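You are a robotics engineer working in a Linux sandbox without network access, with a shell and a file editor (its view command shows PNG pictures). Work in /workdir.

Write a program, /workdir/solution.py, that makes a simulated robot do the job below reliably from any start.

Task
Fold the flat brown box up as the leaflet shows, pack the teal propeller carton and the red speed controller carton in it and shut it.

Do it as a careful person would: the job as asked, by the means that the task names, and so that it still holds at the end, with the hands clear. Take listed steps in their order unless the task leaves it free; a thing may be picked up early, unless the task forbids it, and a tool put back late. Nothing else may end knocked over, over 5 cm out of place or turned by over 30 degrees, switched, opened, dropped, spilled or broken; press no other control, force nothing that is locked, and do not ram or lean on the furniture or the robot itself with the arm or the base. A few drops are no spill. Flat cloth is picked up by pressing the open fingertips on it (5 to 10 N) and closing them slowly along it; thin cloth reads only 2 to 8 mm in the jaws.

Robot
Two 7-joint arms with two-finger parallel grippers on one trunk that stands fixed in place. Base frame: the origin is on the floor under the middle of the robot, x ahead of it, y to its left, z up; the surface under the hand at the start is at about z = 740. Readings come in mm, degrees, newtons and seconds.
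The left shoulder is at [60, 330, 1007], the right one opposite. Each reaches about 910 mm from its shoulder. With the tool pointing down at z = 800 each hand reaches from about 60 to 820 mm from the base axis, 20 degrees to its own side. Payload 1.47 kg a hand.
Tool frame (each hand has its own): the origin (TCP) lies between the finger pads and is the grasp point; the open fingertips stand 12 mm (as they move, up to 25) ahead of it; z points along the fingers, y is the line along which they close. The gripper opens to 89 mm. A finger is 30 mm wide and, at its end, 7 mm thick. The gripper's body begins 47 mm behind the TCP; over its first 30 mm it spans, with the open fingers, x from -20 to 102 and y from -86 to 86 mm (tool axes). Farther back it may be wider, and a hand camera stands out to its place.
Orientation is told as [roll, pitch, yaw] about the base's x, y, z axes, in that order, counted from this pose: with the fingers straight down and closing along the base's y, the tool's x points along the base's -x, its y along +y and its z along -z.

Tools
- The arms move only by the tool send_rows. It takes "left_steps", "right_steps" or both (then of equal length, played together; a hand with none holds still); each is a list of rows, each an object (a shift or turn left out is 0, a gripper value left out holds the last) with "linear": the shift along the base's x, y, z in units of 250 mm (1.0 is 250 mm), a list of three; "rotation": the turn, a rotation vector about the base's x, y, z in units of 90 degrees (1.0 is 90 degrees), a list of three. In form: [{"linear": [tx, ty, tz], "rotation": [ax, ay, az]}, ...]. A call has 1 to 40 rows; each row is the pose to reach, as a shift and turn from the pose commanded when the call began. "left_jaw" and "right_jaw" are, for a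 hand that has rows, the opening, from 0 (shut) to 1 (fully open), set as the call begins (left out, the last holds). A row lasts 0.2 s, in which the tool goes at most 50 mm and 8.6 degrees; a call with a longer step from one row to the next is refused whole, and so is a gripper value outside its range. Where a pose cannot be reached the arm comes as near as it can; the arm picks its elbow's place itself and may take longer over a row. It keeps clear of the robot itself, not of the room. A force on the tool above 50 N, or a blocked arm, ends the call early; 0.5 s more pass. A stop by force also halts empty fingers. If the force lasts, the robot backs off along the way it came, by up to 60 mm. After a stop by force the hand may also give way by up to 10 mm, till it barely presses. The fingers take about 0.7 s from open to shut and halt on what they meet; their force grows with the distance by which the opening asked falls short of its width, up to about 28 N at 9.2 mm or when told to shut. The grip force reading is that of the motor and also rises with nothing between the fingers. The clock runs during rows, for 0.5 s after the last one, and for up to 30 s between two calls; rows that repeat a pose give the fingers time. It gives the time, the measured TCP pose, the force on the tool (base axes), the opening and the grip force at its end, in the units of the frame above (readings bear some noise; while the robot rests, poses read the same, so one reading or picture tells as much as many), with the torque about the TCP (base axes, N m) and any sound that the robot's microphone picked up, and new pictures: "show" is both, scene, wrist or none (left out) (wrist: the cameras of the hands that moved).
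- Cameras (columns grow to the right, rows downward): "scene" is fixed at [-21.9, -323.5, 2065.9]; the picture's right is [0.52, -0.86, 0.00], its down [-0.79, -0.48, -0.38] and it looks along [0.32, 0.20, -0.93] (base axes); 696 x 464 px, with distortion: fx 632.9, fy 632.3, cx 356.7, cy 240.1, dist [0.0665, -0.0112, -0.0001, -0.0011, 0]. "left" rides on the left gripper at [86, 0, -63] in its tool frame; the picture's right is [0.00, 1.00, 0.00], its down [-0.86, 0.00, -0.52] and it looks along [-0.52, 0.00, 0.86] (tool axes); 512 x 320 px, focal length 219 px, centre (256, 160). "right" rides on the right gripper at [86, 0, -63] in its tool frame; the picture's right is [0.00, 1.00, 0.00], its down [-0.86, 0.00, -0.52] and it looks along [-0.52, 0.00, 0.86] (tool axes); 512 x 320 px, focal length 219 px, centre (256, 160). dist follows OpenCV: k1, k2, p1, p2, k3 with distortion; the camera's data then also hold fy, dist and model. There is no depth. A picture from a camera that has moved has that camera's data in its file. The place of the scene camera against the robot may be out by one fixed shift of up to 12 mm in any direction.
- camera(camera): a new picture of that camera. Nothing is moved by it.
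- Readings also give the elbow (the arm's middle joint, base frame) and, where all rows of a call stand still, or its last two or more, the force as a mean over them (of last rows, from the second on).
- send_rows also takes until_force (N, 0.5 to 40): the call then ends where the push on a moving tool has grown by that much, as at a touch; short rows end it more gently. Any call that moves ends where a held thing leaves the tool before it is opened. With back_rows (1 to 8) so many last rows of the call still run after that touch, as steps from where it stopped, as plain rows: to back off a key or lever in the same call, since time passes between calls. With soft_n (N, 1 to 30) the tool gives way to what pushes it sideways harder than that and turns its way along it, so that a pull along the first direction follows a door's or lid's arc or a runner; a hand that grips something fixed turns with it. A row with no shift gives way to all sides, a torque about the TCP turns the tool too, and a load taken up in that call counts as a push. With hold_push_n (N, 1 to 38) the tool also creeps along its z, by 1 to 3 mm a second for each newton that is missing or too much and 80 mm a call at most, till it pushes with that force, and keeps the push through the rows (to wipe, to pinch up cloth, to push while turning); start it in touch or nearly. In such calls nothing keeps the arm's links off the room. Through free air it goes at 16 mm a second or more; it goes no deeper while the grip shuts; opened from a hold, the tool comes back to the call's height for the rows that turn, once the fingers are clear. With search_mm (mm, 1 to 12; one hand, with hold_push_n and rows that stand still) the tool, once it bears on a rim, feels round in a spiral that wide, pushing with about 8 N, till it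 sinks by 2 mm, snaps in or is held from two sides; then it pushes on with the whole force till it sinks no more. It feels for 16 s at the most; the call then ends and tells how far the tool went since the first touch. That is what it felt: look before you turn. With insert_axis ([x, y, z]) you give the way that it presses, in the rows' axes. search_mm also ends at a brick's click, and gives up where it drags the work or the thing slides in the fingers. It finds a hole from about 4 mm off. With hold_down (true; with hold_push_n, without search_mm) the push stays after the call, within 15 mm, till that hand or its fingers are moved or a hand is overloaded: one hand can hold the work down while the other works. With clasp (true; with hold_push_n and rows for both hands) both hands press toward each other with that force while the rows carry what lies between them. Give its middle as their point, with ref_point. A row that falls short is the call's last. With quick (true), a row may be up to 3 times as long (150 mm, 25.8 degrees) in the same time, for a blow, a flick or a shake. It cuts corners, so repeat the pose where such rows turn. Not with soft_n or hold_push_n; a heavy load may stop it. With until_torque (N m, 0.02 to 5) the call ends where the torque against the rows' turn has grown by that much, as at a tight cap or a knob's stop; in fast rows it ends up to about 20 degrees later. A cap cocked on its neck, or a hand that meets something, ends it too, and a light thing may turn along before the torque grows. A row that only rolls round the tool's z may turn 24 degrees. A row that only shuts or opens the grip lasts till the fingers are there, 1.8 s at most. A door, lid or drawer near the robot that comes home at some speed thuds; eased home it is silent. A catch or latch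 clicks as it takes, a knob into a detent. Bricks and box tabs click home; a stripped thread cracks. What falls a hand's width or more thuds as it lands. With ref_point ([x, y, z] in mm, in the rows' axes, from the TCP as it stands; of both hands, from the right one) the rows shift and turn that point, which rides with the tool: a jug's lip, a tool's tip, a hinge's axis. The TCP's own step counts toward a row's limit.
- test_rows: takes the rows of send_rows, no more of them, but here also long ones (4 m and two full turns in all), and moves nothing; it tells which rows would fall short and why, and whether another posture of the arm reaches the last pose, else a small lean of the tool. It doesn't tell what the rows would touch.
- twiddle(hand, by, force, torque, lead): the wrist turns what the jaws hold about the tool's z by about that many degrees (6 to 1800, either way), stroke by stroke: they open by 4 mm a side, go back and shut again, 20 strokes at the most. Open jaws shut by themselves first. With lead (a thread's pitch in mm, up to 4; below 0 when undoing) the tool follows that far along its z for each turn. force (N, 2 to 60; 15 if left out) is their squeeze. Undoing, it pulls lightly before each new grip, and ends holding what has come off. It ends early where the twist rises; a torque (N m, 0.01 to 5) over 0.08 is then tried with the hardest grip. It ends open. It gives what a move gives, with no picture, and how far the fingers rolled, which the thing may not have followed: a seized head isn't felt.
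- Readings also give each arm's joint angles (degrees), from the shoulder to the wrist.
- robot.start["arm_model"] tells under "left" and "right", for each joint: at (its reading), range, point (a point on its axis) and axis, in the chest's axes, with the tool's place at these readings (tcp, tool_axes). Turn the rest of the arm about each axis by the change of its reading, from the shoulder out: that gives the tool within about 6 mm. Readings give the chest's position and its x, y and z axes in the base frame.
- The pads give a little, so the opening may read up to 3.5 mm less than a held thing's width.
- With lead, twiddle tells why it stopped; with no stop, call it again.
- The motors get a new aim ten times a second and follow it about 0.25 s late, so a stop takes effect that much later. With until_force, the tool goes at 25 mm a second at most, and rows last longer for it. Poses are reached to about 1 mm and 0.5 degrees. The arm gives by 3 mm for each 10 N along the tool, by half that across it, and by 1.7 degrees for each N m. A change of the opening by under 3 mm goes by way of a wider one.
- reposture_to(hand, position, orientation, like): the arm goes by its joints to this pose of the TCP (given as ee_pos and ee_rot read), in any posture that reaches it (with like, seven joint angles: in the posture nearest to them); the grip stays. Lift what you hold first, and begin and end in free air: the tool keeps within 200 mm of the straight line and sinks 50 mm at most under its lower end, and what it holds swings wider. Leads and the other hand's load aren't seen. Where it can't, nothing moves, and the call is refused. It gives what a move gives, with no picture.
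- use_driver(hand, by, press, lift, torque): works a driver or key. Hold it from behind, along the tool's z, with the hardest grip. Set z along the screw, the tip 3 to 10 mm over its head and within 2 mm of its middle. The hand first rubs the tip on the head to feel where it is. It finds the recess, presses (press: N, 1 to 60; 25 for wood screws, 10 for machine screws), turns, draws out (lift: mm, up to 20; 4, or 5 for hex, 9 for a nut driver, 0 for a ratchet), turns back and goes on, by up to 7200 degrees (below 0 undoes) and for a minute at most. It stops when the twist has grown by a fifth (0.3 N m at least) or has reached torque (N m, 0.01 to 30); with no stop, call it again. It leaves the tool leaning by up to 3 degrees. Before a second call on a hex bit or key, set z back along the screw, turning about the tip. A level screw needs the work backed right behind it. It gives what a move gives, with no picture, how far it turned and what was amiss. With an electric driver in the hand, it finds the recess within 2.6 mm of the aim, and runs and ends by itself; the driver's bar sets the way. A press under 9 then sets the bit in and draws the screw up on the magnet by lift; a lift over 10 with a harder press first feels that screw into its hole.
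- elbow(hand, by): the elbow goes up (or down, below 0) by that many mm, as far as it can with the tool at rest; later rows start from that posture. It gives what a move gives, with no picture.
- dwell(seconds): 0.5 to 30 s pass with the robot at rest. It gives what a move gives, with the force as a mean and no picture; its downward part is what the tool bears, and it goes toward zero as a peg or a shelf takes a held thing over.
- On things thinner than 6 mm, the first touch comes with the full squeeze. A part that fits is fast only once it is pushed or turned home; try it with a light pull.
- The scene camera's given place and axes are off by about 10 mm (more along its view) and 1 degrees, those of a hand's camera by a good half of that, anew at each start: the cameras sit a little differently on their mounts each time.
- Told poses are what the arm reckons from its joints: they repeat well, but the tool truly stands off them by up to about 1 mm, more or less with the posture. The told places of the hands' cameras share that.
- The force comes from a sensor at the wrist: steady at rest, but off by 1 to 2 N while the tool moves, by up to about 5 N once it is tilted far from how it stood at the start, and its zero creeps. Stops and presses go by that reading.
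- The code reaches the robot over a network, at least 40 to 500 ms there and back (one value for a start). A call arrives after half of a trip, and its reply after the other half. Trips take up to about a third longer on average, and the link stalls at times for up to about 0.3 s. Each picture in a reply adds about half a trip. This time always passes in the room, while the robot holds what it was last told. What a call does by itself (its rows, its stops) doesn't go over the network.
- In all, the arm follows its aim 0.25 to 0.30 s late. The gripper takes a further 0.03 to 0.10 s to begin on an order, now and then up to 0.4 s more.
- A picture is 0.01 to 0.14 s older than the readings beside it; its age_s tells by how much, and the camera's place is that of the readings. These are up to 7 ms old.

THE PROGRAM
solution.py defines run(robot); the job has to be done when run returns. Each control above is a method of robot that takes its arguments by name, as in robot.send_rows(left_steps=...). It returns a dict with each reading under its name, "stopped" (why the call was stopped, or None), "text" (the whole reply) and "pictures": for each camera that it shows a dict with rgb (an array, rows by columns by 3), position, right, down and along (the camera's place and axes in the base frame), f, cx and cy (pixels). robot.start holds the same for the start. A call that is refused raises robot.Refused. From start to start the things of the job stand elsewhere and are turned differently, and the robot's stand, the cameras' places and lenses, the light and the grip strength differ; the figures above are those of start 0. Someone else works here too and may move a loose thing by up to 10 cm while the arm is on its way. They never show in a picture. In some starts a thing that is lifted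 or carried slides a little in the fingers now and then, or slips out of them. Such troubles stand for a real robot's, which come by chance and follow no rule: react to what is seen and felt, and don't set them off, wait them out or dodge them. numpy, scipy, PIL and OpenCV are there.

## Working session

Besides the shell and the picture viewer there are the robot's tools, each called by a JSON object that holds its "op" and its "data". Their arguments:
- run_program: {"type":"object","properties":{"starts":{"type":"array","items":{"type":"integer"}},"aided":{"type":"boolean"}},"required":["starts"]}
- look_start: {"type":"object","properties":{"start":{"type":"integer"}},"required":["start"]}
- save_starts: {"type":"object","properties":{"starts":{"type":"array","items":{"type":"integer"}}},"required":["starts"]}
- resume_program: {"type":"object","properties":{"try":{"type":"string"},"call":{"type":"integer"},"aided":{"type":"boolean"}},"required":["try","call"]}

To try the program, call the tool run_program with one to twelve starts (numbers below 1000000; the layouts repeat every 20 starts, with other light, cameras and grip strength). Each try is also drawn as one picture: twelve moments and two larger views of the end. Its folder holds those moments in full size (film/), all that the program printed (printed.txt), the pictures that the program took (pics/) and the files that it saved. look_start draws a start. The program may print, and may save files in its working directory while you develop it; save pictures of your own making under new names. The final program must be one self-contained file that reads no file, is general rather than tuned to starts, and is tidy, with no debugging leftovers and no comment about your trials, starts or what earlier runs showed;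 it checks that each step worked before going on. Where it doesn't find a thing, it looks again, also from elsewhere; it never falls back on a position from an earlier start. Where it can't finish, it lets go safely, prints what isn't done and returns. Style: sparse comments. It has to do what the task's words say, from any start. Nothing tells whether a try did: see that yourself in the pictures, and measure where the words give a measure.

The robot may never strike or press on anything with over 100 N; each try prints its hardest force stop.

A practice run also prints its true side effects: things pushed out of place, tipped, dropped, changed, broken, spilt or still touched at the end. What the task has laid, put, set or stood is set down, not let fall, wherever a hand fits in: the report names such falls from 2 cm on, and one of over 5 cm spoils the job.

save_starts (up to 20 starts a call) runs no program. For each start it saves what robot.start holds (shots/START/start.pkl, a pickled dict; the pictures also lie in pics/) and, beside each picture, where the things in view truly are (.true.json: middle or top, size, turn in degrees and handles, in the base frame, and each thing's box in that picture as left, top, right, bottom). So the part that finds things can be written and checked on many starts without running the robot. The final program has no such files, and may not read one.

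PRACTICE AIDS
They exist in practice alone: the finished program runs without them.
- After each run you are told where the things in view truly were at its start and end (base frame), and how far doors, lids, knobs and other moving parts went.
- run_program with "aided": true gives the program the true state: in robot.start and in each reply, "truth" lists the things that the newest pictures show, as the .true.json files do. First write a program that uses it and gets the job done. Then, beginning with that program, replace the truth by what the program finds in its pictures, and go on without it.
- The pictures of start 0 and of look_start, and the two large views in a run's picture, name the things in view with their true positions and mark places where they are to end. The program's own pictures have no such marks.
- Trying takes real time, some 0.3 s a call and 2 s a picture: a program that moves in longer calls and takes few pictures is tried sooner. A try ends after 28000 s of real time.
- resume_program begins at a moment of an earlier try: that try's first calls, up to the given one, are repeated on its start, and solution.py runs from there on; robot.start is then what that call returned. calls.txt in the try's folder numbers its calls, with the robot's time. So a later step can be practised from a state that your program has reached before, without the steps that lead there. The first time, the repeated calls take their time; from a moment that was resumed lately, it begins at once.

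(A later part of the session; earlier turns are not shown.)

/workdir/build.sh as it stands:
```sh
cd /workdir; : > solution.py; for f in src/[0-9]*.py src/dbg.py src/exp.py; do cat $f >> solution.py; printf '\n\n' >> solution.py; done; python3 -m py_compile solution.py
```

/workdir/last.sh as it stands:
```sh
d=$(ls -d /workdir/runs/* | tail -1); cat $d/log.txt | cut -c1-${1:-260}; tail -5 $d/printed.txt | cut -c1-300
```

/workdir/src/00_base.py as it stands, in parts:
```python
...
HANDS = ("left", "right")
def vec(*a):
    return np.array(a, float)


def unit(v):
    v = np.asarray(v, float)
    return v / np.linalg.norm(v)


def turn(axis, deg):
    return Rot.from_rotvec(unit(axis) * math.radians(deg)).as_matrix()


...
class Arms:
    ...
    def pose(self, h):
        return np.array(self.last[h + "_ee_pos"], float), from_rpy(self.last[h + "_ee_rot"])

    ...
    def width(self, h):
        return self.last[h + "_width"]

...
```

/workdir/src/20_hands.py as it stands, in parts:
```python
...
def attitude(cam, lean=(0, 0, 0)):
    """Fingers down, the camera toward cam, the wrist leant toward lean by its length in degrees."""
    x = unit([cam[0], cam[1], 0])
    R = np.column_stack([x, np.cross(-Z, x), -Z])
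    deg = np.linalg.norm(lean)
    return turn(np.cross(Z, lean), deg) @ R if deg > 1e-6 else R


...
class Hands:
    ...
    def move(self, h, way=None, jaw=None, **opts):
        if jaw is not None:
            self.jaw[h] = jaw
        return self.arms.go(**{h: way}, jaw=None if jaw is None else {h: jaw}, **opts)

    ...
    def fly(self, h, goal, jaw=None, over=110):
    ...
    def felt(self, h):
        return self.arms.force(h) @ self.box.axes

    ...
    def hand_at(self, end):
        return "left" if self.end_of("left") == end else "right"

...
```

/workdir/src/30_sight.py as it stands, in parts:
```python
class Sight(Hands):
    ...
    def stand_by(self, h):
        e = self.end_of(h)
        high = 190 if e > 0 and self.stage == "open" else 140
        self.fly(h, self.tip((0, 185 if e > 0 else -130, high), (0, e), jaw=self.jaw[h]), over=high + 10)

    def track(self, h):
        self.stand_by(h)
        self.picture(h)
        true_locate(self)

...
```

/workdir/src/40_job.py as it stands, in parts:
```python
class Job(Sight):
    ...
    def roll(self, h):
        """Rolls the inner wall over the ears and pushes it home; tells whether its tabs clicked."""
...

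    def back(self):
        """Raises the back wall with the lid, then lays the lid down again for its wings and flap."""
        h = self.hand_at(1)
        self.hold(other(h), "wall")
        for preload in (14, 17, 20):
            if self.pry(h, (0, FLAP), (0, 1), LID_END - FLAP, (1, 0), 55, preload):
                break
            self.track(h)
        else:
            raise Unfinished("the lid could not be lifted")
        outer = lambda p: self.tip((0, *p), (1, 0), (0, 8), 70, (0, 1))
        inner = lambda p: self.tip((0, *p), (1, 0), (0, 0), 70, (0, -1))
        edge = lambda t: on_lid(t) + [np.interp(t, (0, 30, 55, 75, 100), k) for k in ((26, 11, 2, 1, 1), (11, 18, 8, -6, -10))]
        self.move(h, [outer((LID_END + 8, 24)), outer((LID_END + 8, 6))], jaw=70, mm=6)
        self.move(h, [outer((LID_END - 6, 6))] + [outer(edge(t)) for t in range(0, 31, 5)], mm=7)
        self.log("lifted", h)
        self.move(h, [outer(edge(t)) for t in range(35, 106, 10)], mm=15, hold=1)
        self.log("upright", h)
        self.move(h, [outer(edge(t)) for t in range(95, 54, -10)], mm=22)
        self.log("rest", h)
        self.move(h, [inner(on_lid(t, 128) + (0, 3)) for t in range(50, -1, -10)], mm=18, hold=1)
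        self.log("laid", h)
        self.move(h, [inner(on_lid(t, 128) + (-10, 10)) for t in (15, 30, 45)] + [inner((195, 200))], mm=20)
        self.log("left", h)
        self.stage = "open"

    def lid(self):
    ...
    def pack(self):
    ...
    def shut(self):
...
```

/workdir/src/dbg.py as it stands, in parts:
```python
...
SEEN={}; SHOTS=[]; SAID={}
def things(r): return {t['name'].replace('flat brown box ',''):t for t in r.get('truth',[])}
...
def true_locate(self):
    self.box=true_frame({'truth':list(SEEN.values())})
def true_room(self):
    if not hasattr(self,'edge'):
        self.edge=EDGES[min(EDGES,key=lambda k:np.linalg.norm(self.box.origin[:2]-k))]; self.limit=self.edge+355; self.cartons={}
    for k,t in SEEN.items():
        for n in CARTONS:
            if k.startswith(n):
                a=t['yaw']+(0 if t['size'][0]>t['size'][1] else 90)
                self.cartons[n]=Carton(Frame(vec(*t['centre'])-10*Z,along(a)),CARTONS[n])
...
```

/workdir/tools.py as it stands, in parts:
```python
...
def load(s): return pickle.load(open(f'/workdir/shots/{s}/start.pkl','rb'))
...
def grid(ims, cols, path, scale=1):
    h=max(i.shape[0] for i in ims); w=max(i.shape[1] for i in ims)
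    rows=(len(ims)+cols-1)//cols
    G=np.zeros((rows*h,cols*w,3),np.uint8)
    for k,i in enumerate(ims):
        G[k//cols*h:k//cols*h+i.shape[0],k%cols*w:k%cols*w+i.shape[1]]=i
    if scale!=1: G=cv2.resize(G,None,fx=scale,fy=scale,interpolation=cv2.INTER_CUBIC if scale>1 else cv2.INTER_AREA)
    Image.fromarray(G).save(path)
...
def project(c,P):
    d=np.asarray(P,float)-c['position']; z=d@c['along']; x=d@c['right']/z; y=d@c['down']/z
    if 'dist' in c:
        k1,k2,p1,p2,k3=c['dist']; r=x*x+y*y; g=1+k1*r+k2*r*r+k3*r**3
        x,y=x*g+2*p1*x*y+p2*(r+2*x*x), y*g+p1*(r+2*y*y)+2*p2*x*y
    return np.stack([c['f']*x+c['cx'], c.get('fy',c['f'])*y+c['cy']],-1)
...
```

```bash
cd /workdir && ./last.sh 190
```

```text
place [435. 188. 740.]
square -50.0 0.0 4.000000000000012 [np.float64(-43.721917363028695), np.float64(-64.7883724337546)]
17s bench r 0.3 stopped [151.1 212.1 4.2] F [-0.3 -0.1 0.6]  box [0.0 0.0] 0 
21s shoved r  [75.0 235.7 7.1] F [-0.2 -0.0 0.1]  box [-22.5 -7.6] -11 
square -27.0 -6.0 -7.0000000000000036 [np.float64(-37.96824090646328), np.float64(-1.1636991981087021)]
34s bench l 0.4 stopped [164.4 -90.3 4.3] F [-0.1 -0.2 0.4]  box [0.0 0.0] 0 
38s shoved l  [117.0 -106.8 7.5] F [-0.1 -0.4 0.3]  box [-28.7 4.5] 6 
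square 2.0 -5.0 -0.9999999999999957 [np.float64(0.4292834206444809), np.float64(5.699910164704079)]
86s touch r 2.1 stopped [-0.3 16.1 5.2] F [0.1 -0.0 0.4]  box [0.0 0.0] 0 
89s hold r  [2.1 13.0 3.3] F [-6.3 9.6 29.6]  box [1.9 -3.0] 0 
96s bench l 0.9 stopped [124.3 -10.0 3.3] F [-0.1 -0.2 0.3]  box [0.0 0.0] 0 
100s preload l -12.2 12.8  [113.4 -11.5 6.7] F [12.7 -0.6 0.2] sL=5 box [-1.0 -1.0] 0 
106s pried l 8.4  [91.5 -11.9 43.4] F [6.8 -3.0 4.0] sL=57 box [-1.0 -2.0] 0 
123s swept l 16.6  [30.3 -30.3 16.5] F [6.6 -1.1 15.3] sL=160 efL=-76 ebL=-76 box [-0.0 -1.0] 0 
126s back l  [106.0 -29.3 81.2] F [-0.2 -0.2 0.2] sL=87 efL=-37 ebL=-37 box [-0.0 -1.0] 0 
131s bench l 0.9 stopped [-124.9 -9.3 3.3] F [-0.2 -0.3 0.7]  box [1.0 -1.0] 0 
134s preload l -10.6 12.5  [-110.8 -9.9 2.9] F [-12.5 -1.4 9.0]  box [2.0 -2.0] 0 
140s pried l 11.4  [-92.1 -11.1 39.1] F [-9.7 -4.1 5.1] sR=48 box [4.9 -3.1] 0 
154s swept l 17.7  [-27.7 -29.5 17.4] F [-9.6 -3.1 14.9] sR=160 efR=-77 ebR=-77 box [0.0 0.0] 0 
158s back l  [-105.8 -29.0 81.5] F [-0.2 -0.5 0.2] sR=87 efR=-37 ebR=-37 box [1.0 -0.0] 0 
165s ear1 l  [74.7 -106.8 16.0] F [1.3 -0.7 0.6] sL=92 efL=47 box [0.0 0.0] 0 
174s ear l 9.8  [82.8 -40.7 79.8] F [-0.4 -0.4 0.1] sL=84 efL=95 box [-0.0 -1.0] 0 
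181s ear1 l  [-75.1 -106.7 15.8] F [-1.7 -0.6 -0.1] sR=92 efR=46 box [0.0 0.0] 0 
189s ear l 9.8  [-83.1 -40.3 80.5] F [-0.1 -0.5 0.4] sR=85 efR=94 box [-1.0 0.0] 0 
202s touch l 2.1 stopped [0.3 -15.4 5.1] F [-0.1 -0.5 1.4]  box [1.0 -0.0] 0 
205s hold l  [1.0 -16.0 3.2] F [-11.2 1.8 34.4]  box [1.0 -0.0] 0 
213s ear1 r  [74.7 107.2 16.6] F [0.8 0.6 -0.6] sL=92 ebL=45 box [0.0 0.0] 0 
222s ear r 9.8  [84.5 41.5 80.5] F [-0.2 0.1 0.0] sL=85 ebL=94 box [1.0 -0.0] 0 
231s ear1 r  [-73.5 106.5 16.8] F [-0.8 0.9 -0.1] sR=91 ebR=46 box [1.0 -1.0] 0 
240s ear r 9.4  [-82.8 40.9 80.1] F [-0.7 -0.2 -0.2] sR=83 ebR=95 box [1.0 -1.0] 0 
254s touch r 1.9 stopped [0.9 39.7 4.9] F [-0.3 -0.1 0.6]  box [1.0 -0.0] 0 
257s hold r  [2.8 37.7 3.1] F [-7.4 9.4 29.8]  box [2.0 -2.0] 0 
266s bench l 0.7 stopped [-1.1 -165.5 3.1] F [-0.2 -0.3 0.1]  box [-0.0 -1.0] 0 
268s preload l -7.0 14.7  [-0.1 -158.7 3.9] F [-0.5 -14.9 0.7]  box [1.0 -1.0] 0 
274s pried l 9.8  [0.2 -128.9 47.3] F [-2.6 -6.4 7.5] top=15 in=56 box [1.0 -1.0] 0 
291s carried l  [-0.4 -39.5 84.0] F [0.8 -1.5 1.8] fw=85 top=10 in=39 box [-0.0 -1.0] 0 
294s rest l  [-0.3 -140.2 113.6] F [-0.7 -0.3 0.3] fw=41 top=4 in=26 box [-0.0 -1.0] 0 
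301s roll l -58 78  [-0.3 -57.5 78.1] F [-0.9 -2.6 1.4] fw=91 top=10 in=39 box [1.0 -1.0] 0 
302s roll l -46 70  [0.1 -46.1 71.0] F [0.0 -3.3 2.4] efL=106 efR=101 top=15 in=51 box [1.0 -1.0] 0 
304s roll l -38 58  [0.3 -37.8 59.5] F [0.1 -2.1 3.5] efL=110 efR=104 top=20 in=66 box [1.0 -1.0] 0 
306s roll l -36 46  [0.8 -35.3 50.0] F [-1.2 -2.6 7.4] in=81 box [1.0 -1.0] 0 
307s roll l -38 34  [1.1 -35.7 47.6] F [-12.1 -1.9 30.4] in=84 box [1.0 -1.0] 0 
308s rolled l [] stopped [2.6 -36.7 45.7] F [-1.3 -0.1 2.5] sL=87 sR=85 efL=95 efR=94 top=17 in=93 box [1.0 -2.0] 0 
316s roll l -58 78  [-0.1 -58.6 77.5] F [-0.8 -1.0 0.8] fw=83 top=9 in=55 box [2.0 -2.0] 0 
317s roll l -46 70  [-0.1 -46.7 69.4] F [-0.4 -0.7 1.2] fw=90 in=62 box [2.0 -2.0] 0 
319s roll l -38 58  [-0.0 -38.7 57.6] F [0.5 -1.2 2.0] top=14 in=76 box [2.0 -2.0] 0 
320s roll l -36 46  [0.5 -36.3 47.1] F [0.1 -0.8 3.0] top=16 in=90 box [2.0 -2.0] 0 
322s roll l -38 34  [0.5 -38.0 34.7] F [0.3 0.4 3.5] in=107 box [2.0 -2.0] 0 
323s roll l -44 24  [0.5 -42.7 26.5] F [-1.2 1.9 6.4] efL=91 efR=90 top=19 in=121 box [2.0 -2.0] 0 
325s roll l -52 18  [1.6 -50.1 21.5] F [-0.4 3.7 7.3] top=27 in=124 box [1.9 -6.0] 0 
326s roll l -62 14  [1.0 -59.7 15.9] F [-0.3 4.5 5.1] sR=87 top=29 in=127 box [2.7 -16.0] 0 
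327s roll l -72 12  [1.1 -69.8 13.2] F [-0.2 4.2 4.2] top=31 box [2.6 -25.0] 1 
328s roll l -72 7  [1.1 -70.3 8.4] F [0.4 3.7 4.7] top=35 box [2.6 -25.0] 1 
330s roll l -72 2  [0.9 -70.4 3.6] F [-0.2 3.1 4.3] top=38 box [2.6 -25.0] 1 
331s roll l -75 -2  [1.1 -70.9 2.7] F [-2.5 7.6 11.3] in=125 box [2.5 -26.0] 1 
332s roll l -78 -6  [1.8 -72.1 2.5] F [-6.2 10.5 20.8] top=39 box [3.5 -27.1] 0 
333s roll l -80 -9  [2.2 -72.6 2.4] F [-8.2 12.2 27.5]  box [3.5 -27.1] 0 
337s rolled l []  [-0.0 -40.4 119.2] F [-0.4 -0.2 0.4] efL=89 fw=52 top=19 in=74 box [2.5 -29.0] 1 
344s roll l -58 78  [-0.1 -58.4 77.4] F [-0.6 -0.5 0.3]  box [2.5 -29.0] 1 
346s roll l -46 70  [-0.1 -46.5 69.7] F [-0.3 -0.3 0.3]  box [2.5 -29.0] 1 
348s roll l -38 58  [-0.7 -38.7 57.4] F [-0.3 -0.2 0.4]  box [2.5 -29.0] 1 
349s roll l -36 46  [0.1 -36.4 45.4] F [-0.4 -0.2 0.4]  box [2.5 -29.0] 1 
350s roll l -38 34  [0.6 -39.2 33.6] F [-0.2 -0.1 0.3]  box [2.5 -29.0] 1 
352s roll l -44 24  [-0.2 -45.4 23.3] F [-0.2 -0.4 0.5]  box [2.5 -29.0] 1 
353s roll l -52 18  [0.0 -52.9 17.8] F [-0.2 0.0 0.2]  box [2.5 -29.0] 1 
354s roll l -62 14  [-0.4 -63.0 13.6] F [0.1 -0.2 0.9] fw=46 in=78 box [2.5 -29.0] 1 
356s roll l -72 12  [-0.1 -72.6 11.7] F [0.0 0.2 0.7] fw=38 in=80 box [2.5 -29.0] 1 
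357s roll l -72 7  [-0.3 -72.8 6.5] F [-0.3 0.1 0.8] fw=34 in=86 box [2.5 -29.0] 1 
358s roll l -72 2  [0.1 -72.7 2.9] F [-1.1 -0.1 3.0] fw=32 top=21 in=91 box [2.5 -29.0] 1 
359s roll l -75 -2  [0.2 -72.7 2.7] F [-4.6 4.7 11.7]  box [2.5 -29.0] 1 
360s roll l -78 -6  [0.6 -73.3 2.4] F [-9.1 8.3 21.5]  box [3.5 -29.1] 1 
362s roll l -80 -9  [1.7 -74.4 2.3] F [-10.5 10.3 28.2]  box [4.5 -30.1] 0 
366s rolled l []  [0.2 -40.9 119.3] F [-0.4 -0.4 0.2] fw=42 in=74 box [4.5 -30.1] 0 
Traceback (most recent call last):
  File "solution.py", line 799, in g
    try: f(robot)
         ~^^^^^^^
  File "solution.py", line 808, in run
    Job(robot).work()
    ~~~~~~~~~~~~~~~^^
  File "solution.py", line 748, in work
    self.front()
    ~~~~~~~~~~^^
  File "solution.py", line 592, in front
    raise Unfinished("the inner wall's tabs did not click into the base")
<run_path>.Unfinished: the inner wall's tabs did not click into the base
```

View /workdir/runs/039_start8/film.png

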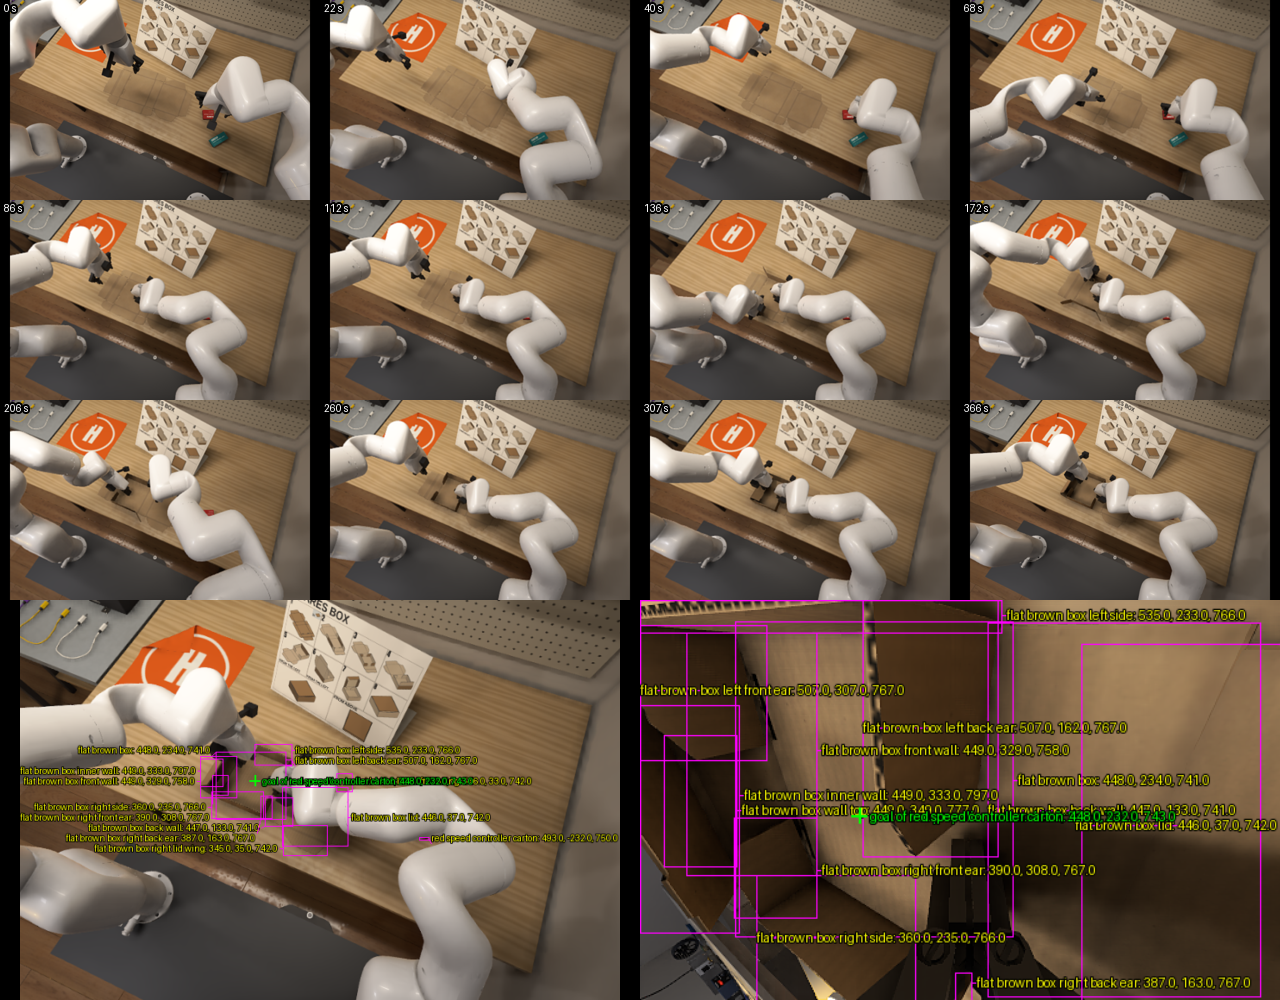

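```bash
cd /workdir && grep -l "click" runs/*/log.txt runs/*/printed.txt 2>/dev/null; for f in $(grep -l "click, click" runs/*/log.txt runs/*/printed.txt 2>/dev/null | head -3); do echo == $f; grep -n -B22 -A2 "click, click" $f | cut -c1-220 | head -60; done; grep -n "def roll" -A22 old/20_fold_v1.py; grep -n "def front" -A28 old/20_fold_v1.py
```

```text
runs/027_start8/log.txt
runs/039_start8/log.txt
== runs/027_start8/log.txt
1-242s now l  [0.1 -54.5 15.8] F [-0.3 14.3 6.5] sL=88 sR=88 efL=90 efR=90 ebL=94 ebR=94 fw=91 top=56 in=122 [-0.1 1.0] 0 
2-244s go l (0, 0, -5)  [0.4 -55.5 12.7] F [-1.8 14.2 11.6] sL=88 sR=88 efL=90 efR=90 ebL=94 ebR=94 fw=90 top=59 in=120 [0.0 0.0] 0 
3-245s go l (0, 0, -5)  [0.6 -55.6 12.0] F [-6.1 13.4 21.1] sL=88 sR=88 efL=90 efR=90 ebL=94 ebR=94 fw=90 top=65 in=114 [0.0 0.0] 0 
4-247s go l (0, -3, -4)  [0.8 -55.9 10.6] F [-9.6 17.6 27.2] sL=89 sR=89 efL=90 efR=90 ebL=94 ebR=94 fw=90 top=77 in=103 [0.0 0.0] 0 
5:248s go l (0, -3, -4)  [1.0 -56.2 10.3] F [-10.8 22.5 32.8] sL=89 sR=89 efL=90 efR=90 ebL=94 ebR=94 fw=90 top=81 in=100 [0.1 -1.0] 0  heard: click, click
6-253s up l  [-3.0 -31.2 93.3] F [-0.2 -0.4 0.3] sL=89 sR=89 efL=90 ebL=94 ebR=94 fw=90 top=82 in=97 [0.1 -1.0] 0 
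223:    def roll(self, h):
224-        at = lambda v, z, lean=0: self.tip((0, v, z), (1, 0), (0, -lean))
225-        self.fly(h, at(-165, 60), 0, over=125)
226-        self.move(h, [at(v, z) for v, z in ((-140, 60), (-115, 70), (-95, 78), (-75, 80))], mm=8)
227-        for v, z in ((-58, 78), (-46, 70), (-38, 58), (-36, 46), (-38, 34), (-44, 24), (-52, 18), (-62, 14), (-72, 12)):
228-            self.move(h, at(v, z), mm=6, hold=1)
229-            self.log("roll", h, v, z)
230-            if self.felt(h)[2] > 25:
231-                break
232-        self.arms.look("left")
233-        self.move(h, [at(-40, 30), at(-30, 60), at(-40, 120)], mm=10, hold=1)
234-        self.log("up", h)
235-
236-    def shove(self, h, edge, along, distance):
237-        """Pushes the flat blank by its edge with both open fingertips."""
238-        edge, along = vec(*edge), vec(*along)
239-        at = lambda d, z: self.tip((*(edge + along * (d - 15.5)), z), along if self.box.way(along) @ (1, 1, 0) > 0 else -along, jaw=80)
240-        self.fly(h, at(-10, 7), 80)
241-        self.move(h, at(-10, -3), mm=2, until_force=2)
242-        z = (self.arms.pose(h)[0] - at(-10, 0)[0])[2] + 0.8
243-        self.move(h, [at(-10, z), at(distance, z)], mm=12, hold=1)
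244-        self.log("shoved", h)
245-        self.move(h, [at(distance - 8, z), at(distance - 8, 60)], mm=20)
212:    def front(self, h):
213-        out, cam = (0, -1), (1, 0)
214-        self.pry(h, (0, -129), out, 49, cam, 14, 65)
215-        true_locate(self)
216-        at = lambda v, z: self.tip((0, v, z), cam, (0, -10), 40, out)
217-        for v, z in ((-185, 8), (-168, 8), (-160, 20), (-150, 35), (-135, 52), (-115, 68), (-95, 78), (-76, 82), (-60, 80)):
218-            self.move(h, at(v, z), mm=6, hold=1)
219-            self.log("carry", h, v, z)
220-        self.move(h, [at(-100, 85), at(-150, 80), at(-160, 110)], mm=15)
221-        self.log("rest", h)
222-
223-    def roll(self, h):
224-        at = lambda v, z, lean=0: self.tip((0, v, z), (1, 0), (0, -lean))
225-        self.fly(h, at(-165, 60), 0, over=125)
226-        self.move(h, [at(v, z) for v, z in ((-140, 60), (-115, 70), (-95, 78), (-75, 80))], mm=8)
227-        for v, z in ((-58, 78), (-46, 70), (-38, 58), (-36, 46), (-38, 34), (-44, 24), (-52, 18), (-62, 14), (-72, 12)):
228-            self.move(h, at(v, z), mm=6, hold=1)
229-            self.log("roll", h, v, z)
230-            if self.felt(h)[2] > 25:
231-                break
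232-        self.arms.look("left")
233-        self.move(h, [at(-40, 30), at(-30, 60), at(-40, 120)], mm=10, hold=1)
234-        self.log("up", h)
235-
236-    def shove(self, h, edge, along, distance):
237-        """Pushes the flat blank by its edge with both open fingertips."""
238-        edge, along = vec(*edge), vec(*along)
239-        at = lambda d, z: self.tip((*(edge + along * (d - 15.5)), z), along if self.box.way(along) @ (1, 1, 0) > 0 else -along, jaw=80)
240-        self.fly(h, at(-10, 7), 80)
```

```bash
cd /workdir && for r in 024 025 026 027; do echo == $r; cat runs/${r}_start8/log.txt 2>/dev/null | cut -c1-200 | grep -v "^$" | tail -24; done
```

```text
== 024
222s roll l -58 78  [-0.4 -57.8 77.9] F [-0.8 -1.5 0.8] sL=72 sR=74 efL=97 efR=98 ebL=93 ebR=96 fw=92 top=10 in=33 [1.0 0.1] 0 
224s roll l -46 70  [0.3 -46.2 71.3] F [0.4 -2.5 1.7] sL=72 sR=73 efL=113 efR=115 ebL=93 ebR=96 fw=96 top=15 in=42 [1.0 0.1] 0 
226s roll l -38 58  [0.3 -40.7 63.3] F [-3.8 -9.5 12.5] sL=72 sR=72 efL=119 efR=125 ebL=93 ebR=96 fw=98 top=19 in=49 [1.0 0.1] 0 
227s roll l -36 46  [0.4 -39.7 60.8] F [-14.3 -15.2 35.3] sL=73 sR=72 efL=122 efR=126 ebL=93 ebR=96 fw=98 top=23 in=49 [1.0 0.1] 0 
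228s roll l -38 34 stopped [1.1 -38.9 61.6] F [-2.3 -1.3 6.7] sL=72 sR=72 efL=124 efR=125 ebL=93 ebR=96 fw=98 top=23 in=50 [0.9 1.1] 0 
230s roll l -44 24 stopped [1.8 -36.8 60.9] F [-2.3 -1.8 7.6] sL=72 sR=72 efL=126 efR=129 ebL=93 ebR=96 fw=99 top=23 in=50 [1.9 1.2] -1 
232s roll l -52 18 stopped [2.8 -36.6 60.6] F [-3.3 -2.2 7.2] sL=72 sR=72 efL=127 efR=129 ebL=93 ebR=96 fw=99 top=23 in=51 [1.9 1.2] -1 
234s roll l -62 14 stopped [4.1 -36.9 60.2] F [-2.5 -1.8 7.2] sL=72 sR=72 efL=128 efR=131 ebL=93 ebR=96 fw=99 top=23 in=51 [3.0 0.3] -1 
236s roll l -72 12 stopped [9.6 -41.2 59.9] F [-2.8 -3.0 6.9] sL=72 sR=73 efL=130 efR=130 ebL=93 ebR=96 fw=99 top=23 in=52 [7.5 -4.2] -1 
238s up l stopped [10.7 -38.5 60.2] F [-2.5 -1.4 6.6] sL=72 sR=73 efL=130 efR=135 ebL=93 ebR=96 fw=100 top=24 in=50 [8.4 -3.1] -1 
== 025
165s ear2 r  [76.6 99.6 17.1] F [0.3 0.5 0.3] sL=90 sR=83 efL=94 efR=94 ebL=79 ebR=94 [2.0 0.2] 0 
168s ear3 r  [83.7 40.4 17.6] F [-0.6 0.1 0.3] sL=83 sR=83 efL=94 efR=94 ebL=141 ebR=94 [2.0 0.2] 0 
170s ear4 r 9.8  [85.4 42.0 17.3] F [-1.7 2.2 1.5] sL=90 sR=83 efL=94 efR=94 ebL=172 ebR=94 [2.0 0.2] 0 
173s ear5 r  [84.0 41.6 80.3] F [-0.1 -0.2 0.0] sL=86 sR=83 efL=94 efR=94 ebL=94 ebR=94 [2.0 0.2] 0 
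184s touch r stopped [0.5 40.6 5.0] F [-0.5 -0.7 0.6] sL=86 sR=83 efL=94 efR=94 ebL=94 ebR=94 [0.0 0.0] 0 
186s press r  [0.6 40.4 3.7] F [-2.5 -1.3 13.5] sL=86 sR=83 efL=94 efR=94 ebL=94 ebR=94 [1.0 0.1] 0 
188s hold r  [2.2 39.1 3.1] F [-7.3 9.4 28.5] sL=86 sR=83 efL=94 efR=94 ebL=94 ebR=94 [2.2 -1.8] 0 
192s bench l 1.1 stopped [0.1 -165.1 3.5] F [-0.1 -0.3 0.3] sL=86 sR=83 efL=94 efR=94 ebL=94 ebR=94 [0.1 -1.0] 0 
194s preload l -7.0 16.1  [0.4 -158.1 3.5] F [0.2 -16.4 0.6] sL=86 sR=83 efL=94 efR=94 ebL=94 ebR=94 [1.1 -0.9] 0 
196s pried l 15  [0.5 -155.7 17.0] F [-0.9 -16.0 2.9] sL=86 sR=83 efL=94 efR=94 ebL=94 ebR=94 top=8 in=8 [1.0 0.1] 0 
198s pried l 30  [0.5 -150.8 27.9] F [-1.9 -15.8 5.0] sL=86 sR=83 efL=94 efR=94 ebL=94 ebR=94 top=15 in=16 [1.0 0.1] 0 
200s pried l 45  [0.6 -143.1 38.0] F [-3.5 -12.9 8.1] sL=86 sR=83 efL=94 efR=94 ebL=94 ebR=94 top=14 in=32 [1.0 0.1] 0 
202s pried l 65  [0.8 -128.4 46.7] F [-3.0 -6.5 7.8] sL=86 sR=83 efL=94 efR=94 ebL=94 ebR=94 top=9 in=61 [1.0 0.1] 0 
204s left l  [1.1 -165.8 26.6] F [-0.2 -0.3 0.2] sL=86 sR=83 efL=94 efR=94 ebL=94 ebR=94 top=1 in=28 [1.1 -0.9] 0 
206s carry l -185 8  [0.9 -165.0 11.0] F [-0.2 0.1 0.6] sL=86 sR=83 efL=94 efR=94 ebL=94 ebR=94 top=1 in=28 [0.0 0.0] 0 
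208s carry l -168 8  [1.0 -149.4 11.7] F [-1.5 -3.9 1.7] sL=86 sR=83 efL=94 efR=94 ebL=94 ebR=94 top=1 in=32 [0.0 0.0] 0 
209s carry l -160 20  [1.0 -140.9 23.9] F [-0.6 -3.3 1.0] sL=86 sR=83 efL=94 efR=94 ebL=94 ebR=94 fw=2 top=5 in=43 [0.0 0.0] 0 
211s carry l -150 35  [1.1 -130.3 38.3] F [0.3 -2.3 0.8] sL=86 sR=83 efL=94 efR=94 ebL=94 ebR=94 fw=9 top=8 in=48 [0.0 0.0] 0 
213s carry l -135 52  [0.4 -114.9 55.1] F [-1.3 -2.1 -0.7] sL=86 sR=83 efL=94 efR=94 ebL=94 ebR=94 fw=22 top=9 in=48 [0.0 0.0] 0 
214s carry l -115 68  [0.8 -94.9 71.8] F [-1.4 -2.6 0.4] sL=86 sR=83 efL=94 efR=94 ebL=94 ebR=94 fw=42 top=9 in=47 [1.0 0.1] 0 
216s carry l -95 78  [0.4 -74.8 81.3] F [-1.4 -2.0 0.5] sL=86 sR=83 efL=94 efR=94 ebL=94 ebR=94 fw=59 top=8 in=44 [1.0 0.1] 0 
218s carry l -76 82  [0.9 -56.2 85.2] F [-0.4 -1.5 0.6] sL=86 sR=83 efL=94 efR=94 ebL=94 ebR=94 fw=74 top=7 in=42 [1.0 0.1] 0 
220s carry l -60 80  [0.9 -39.5 83.4] F [-0.4 -1.3 1.7] sL=86 sR=83 efL=94 efR=94 ebL=94 ebR=94 fw=86 top=6 in=42 [1.0 0.1] 0 
222s rest l  [0.6 -140.6 113.1] F [-0.6 -0.6 0.3] sL=86 sR=83 efL=94 efR=94 ebL=94 ebR=94 fw=41 top=1 in=29 [1.1 -0.9] 0 
== 026
231s roll l -58 78  [-1.2 -59.2 77.1] F [-0.4 -2.3 1.0] sL=86 sR=83 efL=94 efR=94 ebL=94 ebR=94 fw=91 top=7 in=41 [0.0 0.0] 0 
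232s roll l -46 70  [-0.5 -47.3 70.0] F [0.1 -3.3 2.6] sL=86 sR=83 efL=98 efR=94 ebL=94 ebR=94 fw=91 top=12 in=56 [0.0 0.0] 0 
234s roll l -38 58  [-0.0 -37.7 58.9] F [0.7 -2.2 3.3] sL=86 sR=83 efL=102 efR=96 ebL=94 ebR=94 fw=91 top=15 in=73 [0.0 0.0] 0 
236s roll l -36 46  [0.1 -35.3 47.3] F [0.6 -0.6 3.7] sL=86 sR=83 efL=100 efR=95 ebL=94 ebR=94 fw=91 top=13 in=93 [0.0 0.0] 0 
237s roll l -38 34  [-0.3 -36.9 35.4] F [0.5 0.1 3.2] sL=86 sR=84 efL=94 efR=91 ebL=94 ebR=94 fw=90 top=12 in=112 [0.0 0.0] 0 
238s roll l -44 24  [0.5 -40.2 28.8] F [-3.2 3.5 10.3] sL=86 sR=84 efL=91 efR=90 ebL=94 ebR=94 fw=90 top=17 in=119 [0.0 0.0] 0 
240s roll l -52 18  [1.4 -45.0 23.9] F [-3.5 10.2 12.6] sL=86 sR=86 efL=90 efR=89 ebL=94 ebR=94 fw=90 top=29 in=120 [1.2 -1.9] 0 
241s roll l -62 14  [1.7 -55.3 18.7] F [-0.0 9.7 7.7] sL=87 sR=87 efL=90 efR=90 ebL=94 ebR=94 fw=90 top=44 in=124 [1.3 -3.9] 0 
242s roll l -72 12  [1.9 -62.7 16.0] F [-0.3 14.3 6.5] sL=88 sR=88 efL=90 efR=90 ebL=94 ebR=94 fw=91 top=56 in=122 [1.6 -6.9] 0 
247s up l  [-0.3 -40.7 119.2] F [-0.1 -0.4 0.4] sL=87 sR=86 efL=88 efR=88 ebL=94 ebR=94 fw=52 top=27 in=70 [1.7 -7.9] 0 
== 027
242s now l  [0.1 -54.5 15.8] F [-0.3 14.3 6.5] sL=88 sR=88 efL=90 efR=90 ebL=94 ebR=94 fw=91 top=56 in=122 [-0.1 1.0] 0 
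244s go l (0, 0, -5)  [0.4 -55.5 12.7] F [-1.8 14.2 11.6] sL=88 sR=88 efL=90 efR=90 ebL=94 ebR=94 fw=90 top=59 in=120 [0.0 0.0] 0 
245s go l (0, 0, -5)  [0.6 -55.6 12.0] F [-6.1 13.4 21.1] sL=88 sR=88 efL=90 efR=90 ebL=94 ebR=94 fw=90 top=65 in=114 [0.0 0.0] 0 
247s go l (0, -3, -4)  [0.8 -55.9 10.6] F [-9.6 17.6 27.2] sL=89 sR=89 efL=90 efR=90 ebL=94 ebR=94 fw=90 top=77 in=103 [0.0 0.0] 0 
248s go l (0, -3, -4)  [1.0 -56.2 10.3] F [-10.8 22.5 32.8] sL=89 sR=89 efL=90 efR=90 ebL=94 ebR=94 fw=90 top=81 in=100 [0.1 -1.0] 0  heard: click, click
253s up l  [-3.0 -31.2 93.3] F [-0.2 -0.4 0.3] sL=89 sR=89 efL=90 ebL=94 ebR=94 fw=90 top=82 in=97 [0.1 -1.0] 0 
```

```bash
cd /workdir && cp src/exp.py old/exp_work.py && cat > src/exp.py <<'EOF'
@quiet
def run(robot):
    j=Job(robot)
    j.arms.last = robot.elbow(hand="right", by=150)
    j.fly("left",(vec(420,60,1000),attitude(-Y)),0,over=260)
    # right camera looks along +y, level, at the left fingers
    look=vec(0,1,0); R0=attitude(Y); a=R0@unit((-0.52,0,0.86))
    R=turn(np.cross(a,look),math.degrees(math.acos(a@look))*0.62)@R0
    print(R@unit((-0.52,0,0.86)))
    j.fly("left",(vec(420,60,1000),attitude(Y)),0,over=260)
    R=attitude(-Y,-Y*55)
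    print(R@unit((-0.52,0,0.86)))
    cam=vec(420,-110,1020)
    j.fly("right",(cam-R@(86,0,-63),R),89,over=260)
    for w in (0,12,40,89):
        j.move("left",j.arms.cmd["left"],jaw=w,hold=4)
        j.picture("right"); SHOTS[-1]['other']=j.arms.pose("left"); SHOTS[-1]['w']=j.arms.width("left")
EOF
python3 - <<'EOF'
import sys; sys.path.insert(0,'/workdir')
exec(open('/workdir/src/00_base.py').read()); exec(open('/workdir/src/20_hands.py').read())
for cam,lean in ((-Y,-Y*55),(Y,Y*55),(-Y,-Y*45),(Y,-Y*55)):
    R=attitude(cam,lean); print(cam,lean,R@unit((-0.52,0,0.86)),R@(86,0,-63))
EOF
./build.sh; grep -n "" runs/039_start8/calls.txt | sed -n '118,140p' | cut -c1-150
```

```text
[-0. -1. -0.] [ -0. -55.  -0.] [ 0.          0.99775414 -0.06698259] [   0.         -100.93415232  -34.31176032]
[0. 1. 0.] [ 0. 55.  0.] [ 0.         -0.99775414 -0.06698259] [  0.         100.93415232 -34.31176032]
[-0. -1. -0.] [ -0. -45.  -0.] [ 0.          0.97096461 -0.23922317] [   0.         -105.3589104   -16.26345597]
[0. 1. 0.] [ -0. -55.  -0.] [ 0.          0.40419506 -0.91467281] [  0.          -2.27900526 106.5823913 ]
118:118 233.4 s send_rows
119:119 235.7 s send_rows
120:120 237.6 s send_rows
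121:121 238.7 s send_rows
122:122 240.4 s send_rows
123:123 242.4 s send_rows
124:124 245.9 s send_rows
125:125 246.1 s camera
126:126 247.1 s send_rows
127:127 251.4 s send_rows
128:128 253.6 s send_rows
129:129 254.9 s send_rows
130:130 256.6 s send_rows
131:131 258.0 s send_rows
132:132 258.2 s camera
133:133 259.6 s send_rows
134:134 259.8 s camera
135:135 264.0 s send_rows
136:136 265.8 s send_rows
137:137 267.6 s send_rows
138:138 269.9 s send_rows
139:139 271.5 s send_rows
140:140 273.9 s send_rows
```

```bash
cd /workdir && cat > src/exp.py <<'EOF'
@quiet
def run(robot):
    j=Job(robot)
    j.arms.last = robot.elbow(hand="right", by=150)
    j.fly("left",(vec(420,60,980),attitude(Y)),0,over=240)
    R=attitude(-Y,-Y*50)
    cam=vec(420,-105,1015)
    j.fly("right",(cam-R@(86,0,-63),R),89,over=260)
    for w in (0,12,40,89):
        j.move("left",j.arms.cmd["left"],jaw=w,hold=4)
        j.picture("right"); SHOTS[-1]['other']=j.arms.pose("left"); SHOTS[-1]['w']=j.arms.width("left")
EOF
./build.sh
```

```text
(no output)
```

{"op": "run_program", "data": {"starts": [8], "aided": true}}

```text
start 8: the program ran to its end; ended at 29 s after 13 calls; force stops 0; side effects: none; picture: runs/040_start8/film.png
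truly, at the start (base frame, mm): flat brown box middle [485.0, 188.0, 741.0], turned -176.0 degrees; teal propeller carton middle [389.0, -320.0, 750.0], turned -37.0 degrees; flat brown box inside top [485.0, 186.0, 743.0], turned -176.0 degrees; red speed controller carton middle [493.0, -232.0, 750.0], turned 114.0 degrees; flat brown box right side middle [374.0, 181.0, 741.0], turned to 0.0 degrees (shut 90.0, open 0.0); flat brown box lid flap middle [504.0, -100.0, 741.0], turned to 0.0 degrees (shut 90.0, open 0.0); flat brown box back wall middle [492.0, 87.0, 741.0], turned to -0.0 degrees (shut 90.0, open 0.0); flat brown box right back ear middle [381.0, 80.0, 741.0], turned to 0.0 degrees (shut 90.0, open 0.0); flat brown box front wall middle [479.0, 289.0, 741.0], turned to -0.0 degrees (shut 90.0, open 0.0); flat brown box right front ear middle [368.0, 283.0, 741.0], turned to -0.0 degrees (shut 90.0, open 0.0); flat brown box right lid wing middle [398.0, -19.0, 741.0], turned to 0.0 degrees (shut 90.0, open 0.0); flat brown box wall top middle [477.0, 317.0, 741.0], turned to -0.0 degrees (shut 90.0, open 0.0); flat brown box left side middle [596.0, 195.0, 741.0], turned to 0.0 degrees (shut 90.0, open 0.0); flat brown box lid middle [498.0, -9.0, 741.0], turned to 0.0 degrees (shut 90.0, open 0.0); flat brown box left back ear middle [602.0, 95.0, 741.0], turned to 0.0 degrees (shut 90.0, open 0.0); flat brown box inner wall middle [475.0, 344.0, 741.0], turned to 0.0 degrees (shut 90.0, open 0.0)
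truly, at the end (base frame, mm): flat brown box middle [485.0, 188.0, 741.0], turned -176.0 degrees; teal propeller carton middle [389.0, -320.0, 750.0], turned -37.0 degrees; flat brown box inside top [485.0, 186.0, 743.0], turned -176.0 degrees; red speed controller carton middle [493.0, -232.0, 750.0], turned 114.0 degrees; flat brown box right back ear middle [381.0, 80.0, 741.0], turned to 0.0 degrees (shut 90.0, open 0.0); flat brown box back wall middle [492.0, 87.0, 741.0], turned to -0.0 degrees (shut 90.0, open 0.0); flat brown box right lid wing middle [398.0, -19.0, 741.0], turned to 0.0 degrees (shut 90.0, open 0.0); flat brown box lid middle [498.0, -9.0, 741.0], turned to 0.0 degrees (shut 90.0, open 0.0); flat brown box right side middle [374.0, 181.0, 741.0], turned to 0.0 degrees (shut 90.0, open 0.0); flat brown box lid flap middle [504.0, -100.0, 741.0], turned to 0.0 degrees (shut 90.0, open 0.0); flat brown box left back ear middle [602.0, 95.0, 741.0], turned to 0.0 degrees (shut 90.0, open 0.0); flat brown box left lid wing middle [599.0, -5.0, 741.0], turned to 0.0 degrees (shut 90.0, open 0.0); flat brown box left side middle [596.0, 195.0, 741.0], turned to 0.0 degrees (shut 90.0, open 0.0); flat brown box right front ear middle [368.0, 283.0, 741.0], turned to -0.0 degrees (shut 90.0, open 0.0); flat brown box front wall middle [479.0, 289.0, 741.0], turned to -0.0 degrees (shut 90.0, open 0.0); flat brown box wall top middle [477.0, 317.0, 741.0], turned to -0.0 degrees (shut 90.0, open 0.0)
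truly, parts that move: flat brown box right side turns from 90 (shut) to 0 (open) degrees: 0 at the start, 0 to 0 on the way, 0 at the end; flat brown box lid flap turns from 90 (shut) to 0 (open) degrees: 0 at the start, 0 to 0 on the way, 0 at the end; flat brown box back wall turns from 90 (shut) to 0 (open) degrees: -0 at the start, -0 to -0 on the way, -0 at the end; flat brown box right back ear turns from 90 (shut) to 0 (open) degrees: 0 at the start, 0 to 0 on the way, 0 at the end; flat brown box front wall turns from 90 (shut) to 0 (open) degrees: -0 at the start, -0 to -0 on the way, -0 at the end; flat brown box right front ear turns from 90 (shut) to 0 (open) degrees: -0 at the start, -0 to -0 on the way, -0 at the end; flat brown box right lid wing turns from 90 (shut) to 0 (open) degrees: 0 at the start, 0 to 0 on the way, 0 at the end; flat brown box wall top turns from 90 (shut) to 0 (open) degrees: -0 at the start, -0 to -0 on the way, -0 at the end
```

```bash
cd /workdir && python3 - <<'EOF'
import pickle, numpy as np, cv2
from tools import *
S=pickle.load(open('runs/040_start8/shots.pkl','rb'))
ims=[]
for s in S[:2]:
    c=s['pic']; c={k:(np.array(v) if isinstance(v,(list,tuple)) else v) for k,v in c.items()}
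    p,R=s['other']; import math
    reach=math.sqrt(55**2-(s['w']/2-9)**2)-29.8
    tip=p+R[:,2]*reach
    k=5
    xs=np.arange(-60,60,1/k); zs=np.arange(100,-10,-1/k)
    Xg,Zg=np.meshgrid(xs,zs)
    P=tip+np.stack([Xg,np.full_like(Xg,-8),Zg],-1)
    uv=project(c,P).astype(np.float32)
    im=cv2.remap(c['rgb'],uv[...,0],uv[...,1],cv2.INTER_CUBIC)
    im=(255*(im/255.)**0.55).astype(np.uint8)
    for x in range(-60,61,10): cv2.line(im,(int((x+60)*k),0),(int((x+60)*k),im.shape[0]),(0,255,0) if x==0 else (0,120,255),1)
    for z in range(-10,101,10): cv2.line(im,(0,int((100-z)*k)),(im.shape[1],int((100-z)*k)),(0,255,0) if z==0 else (0,120,255),1)
    ims.append(im); print(s['w'])
grid(ims,2,'tmp/a.png')
EOF
```

```text
0.0
12.1
```

View /workdir/tmp/a.png

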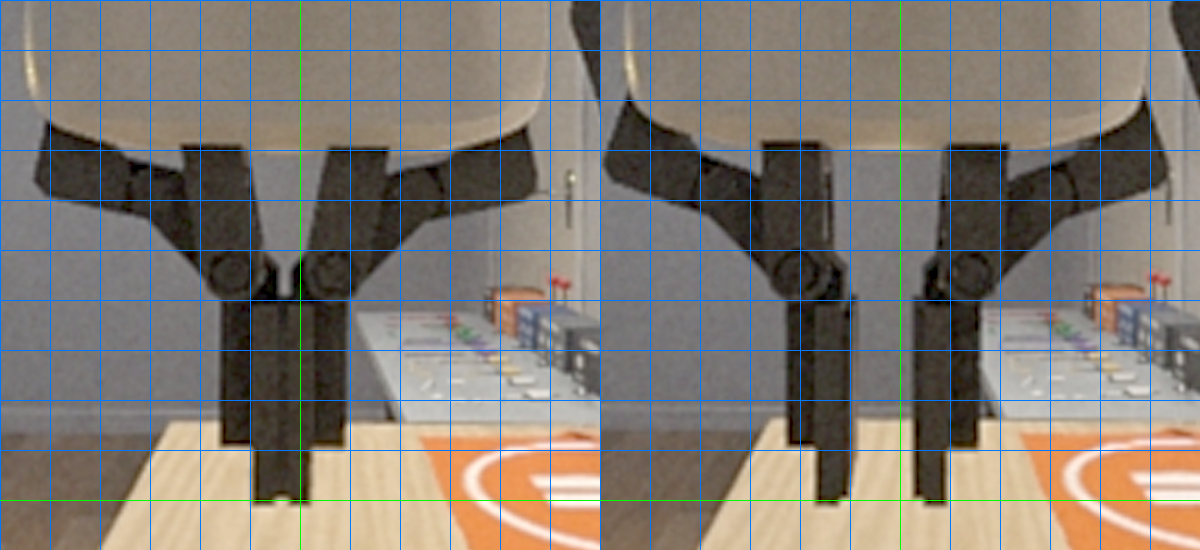

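```bash
cd /workdir && awk '$2>288 && $2<302' runs/039_start8/calls.txt && python3 - <<'EOF'
import re
s=open('src/40_job.py').read()
a=s.index('    def roll(self, h):'); b=s.index('    def back(self):')
s=s[:a]+'''    def roll(self, h):
        """Rolls the inner wall over the ears and wedges it down; tells whether its tabs clicked."""
        at = lambda v, z: self.tip((0, v, z), (1, 0))
        self.fly(h, at(-165, 60), 0, over=125)
        free = self.felt(h)
        self.arms.heard = []
        self.move(h, [at(*p) for p in ((-140, 60), (-115, 70), (-95, 78), (-75, 80), (-58, 79), (-46, 74))], mm=8)
        for v, z in ((-39, 66), (-43, 57), (-46, 49), (-45, 42), (-43, 34), (-46, 24), (-54, 18)):
            self.move(h, at(v, z), mm=5, hold=1)
            self.log("roll", h, v, z)
            if z > 30 and (self.felt(h) - free)[2] > 13:
                break
        else:
            for _ in range(14):
                _, out, down = self.felt(h) - free
                if self.arms.heard.count("click") > 1 or down > 35 or self.arms.last["stopped"]:
                    break
                lack = 13 + 0.3 * down - out
                v -= np.clip(lack * 0.9, -2, 8)
                z -= 3 if lack < 4 else 0
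                self.move(h, at(v, z), mm=4, hold=1)
                self.log("wedge", h, v, z)
        self.move(h, [at(v + 4, z + 8), at(-36, max(z + 12, 40)), at(-40, 120)], mm=10)
        self.log("rolled", h, self.arms.heard)
        return "click" in self.arms.heard

'''+s[b:]
open('src/40_job.py','w').write(s)
EOF
cat >> src/dbg.py <<'EOF'
def resumed(robot,stage,pressing=()):
    j=Job(robot); j.stage=stage; j.pressing=set(pressing)
    for h in HANDS: SEEN.update(things(robot.camera(camera=h)))
    true_locate(j); j.edge=275; j.limit=630; j.cartons={}; true_room(j)
    return j
EOF
cat > src/exp.py <<'EOF'
@quiet
def run(robot):
    j=resumed(robot,"ears",["right"])
    for _ in range(3):
        if j.roll("left"): break
        j.track("left")
    j.stage="tray"
    j.back(); j.lid(); j.pack(); j.shut()
    j.stand_by(j.hand_at(-1)); j.track(j.hand_at(1)); j.track(j.hand_at(-1))
EOF
./build.sh
```

```text
145 291.0 s send_rows
146 293.7 s send_rows
147 295.9 s send_rows
148 299.4 s send_rows
149 300.9 s send_rows
```

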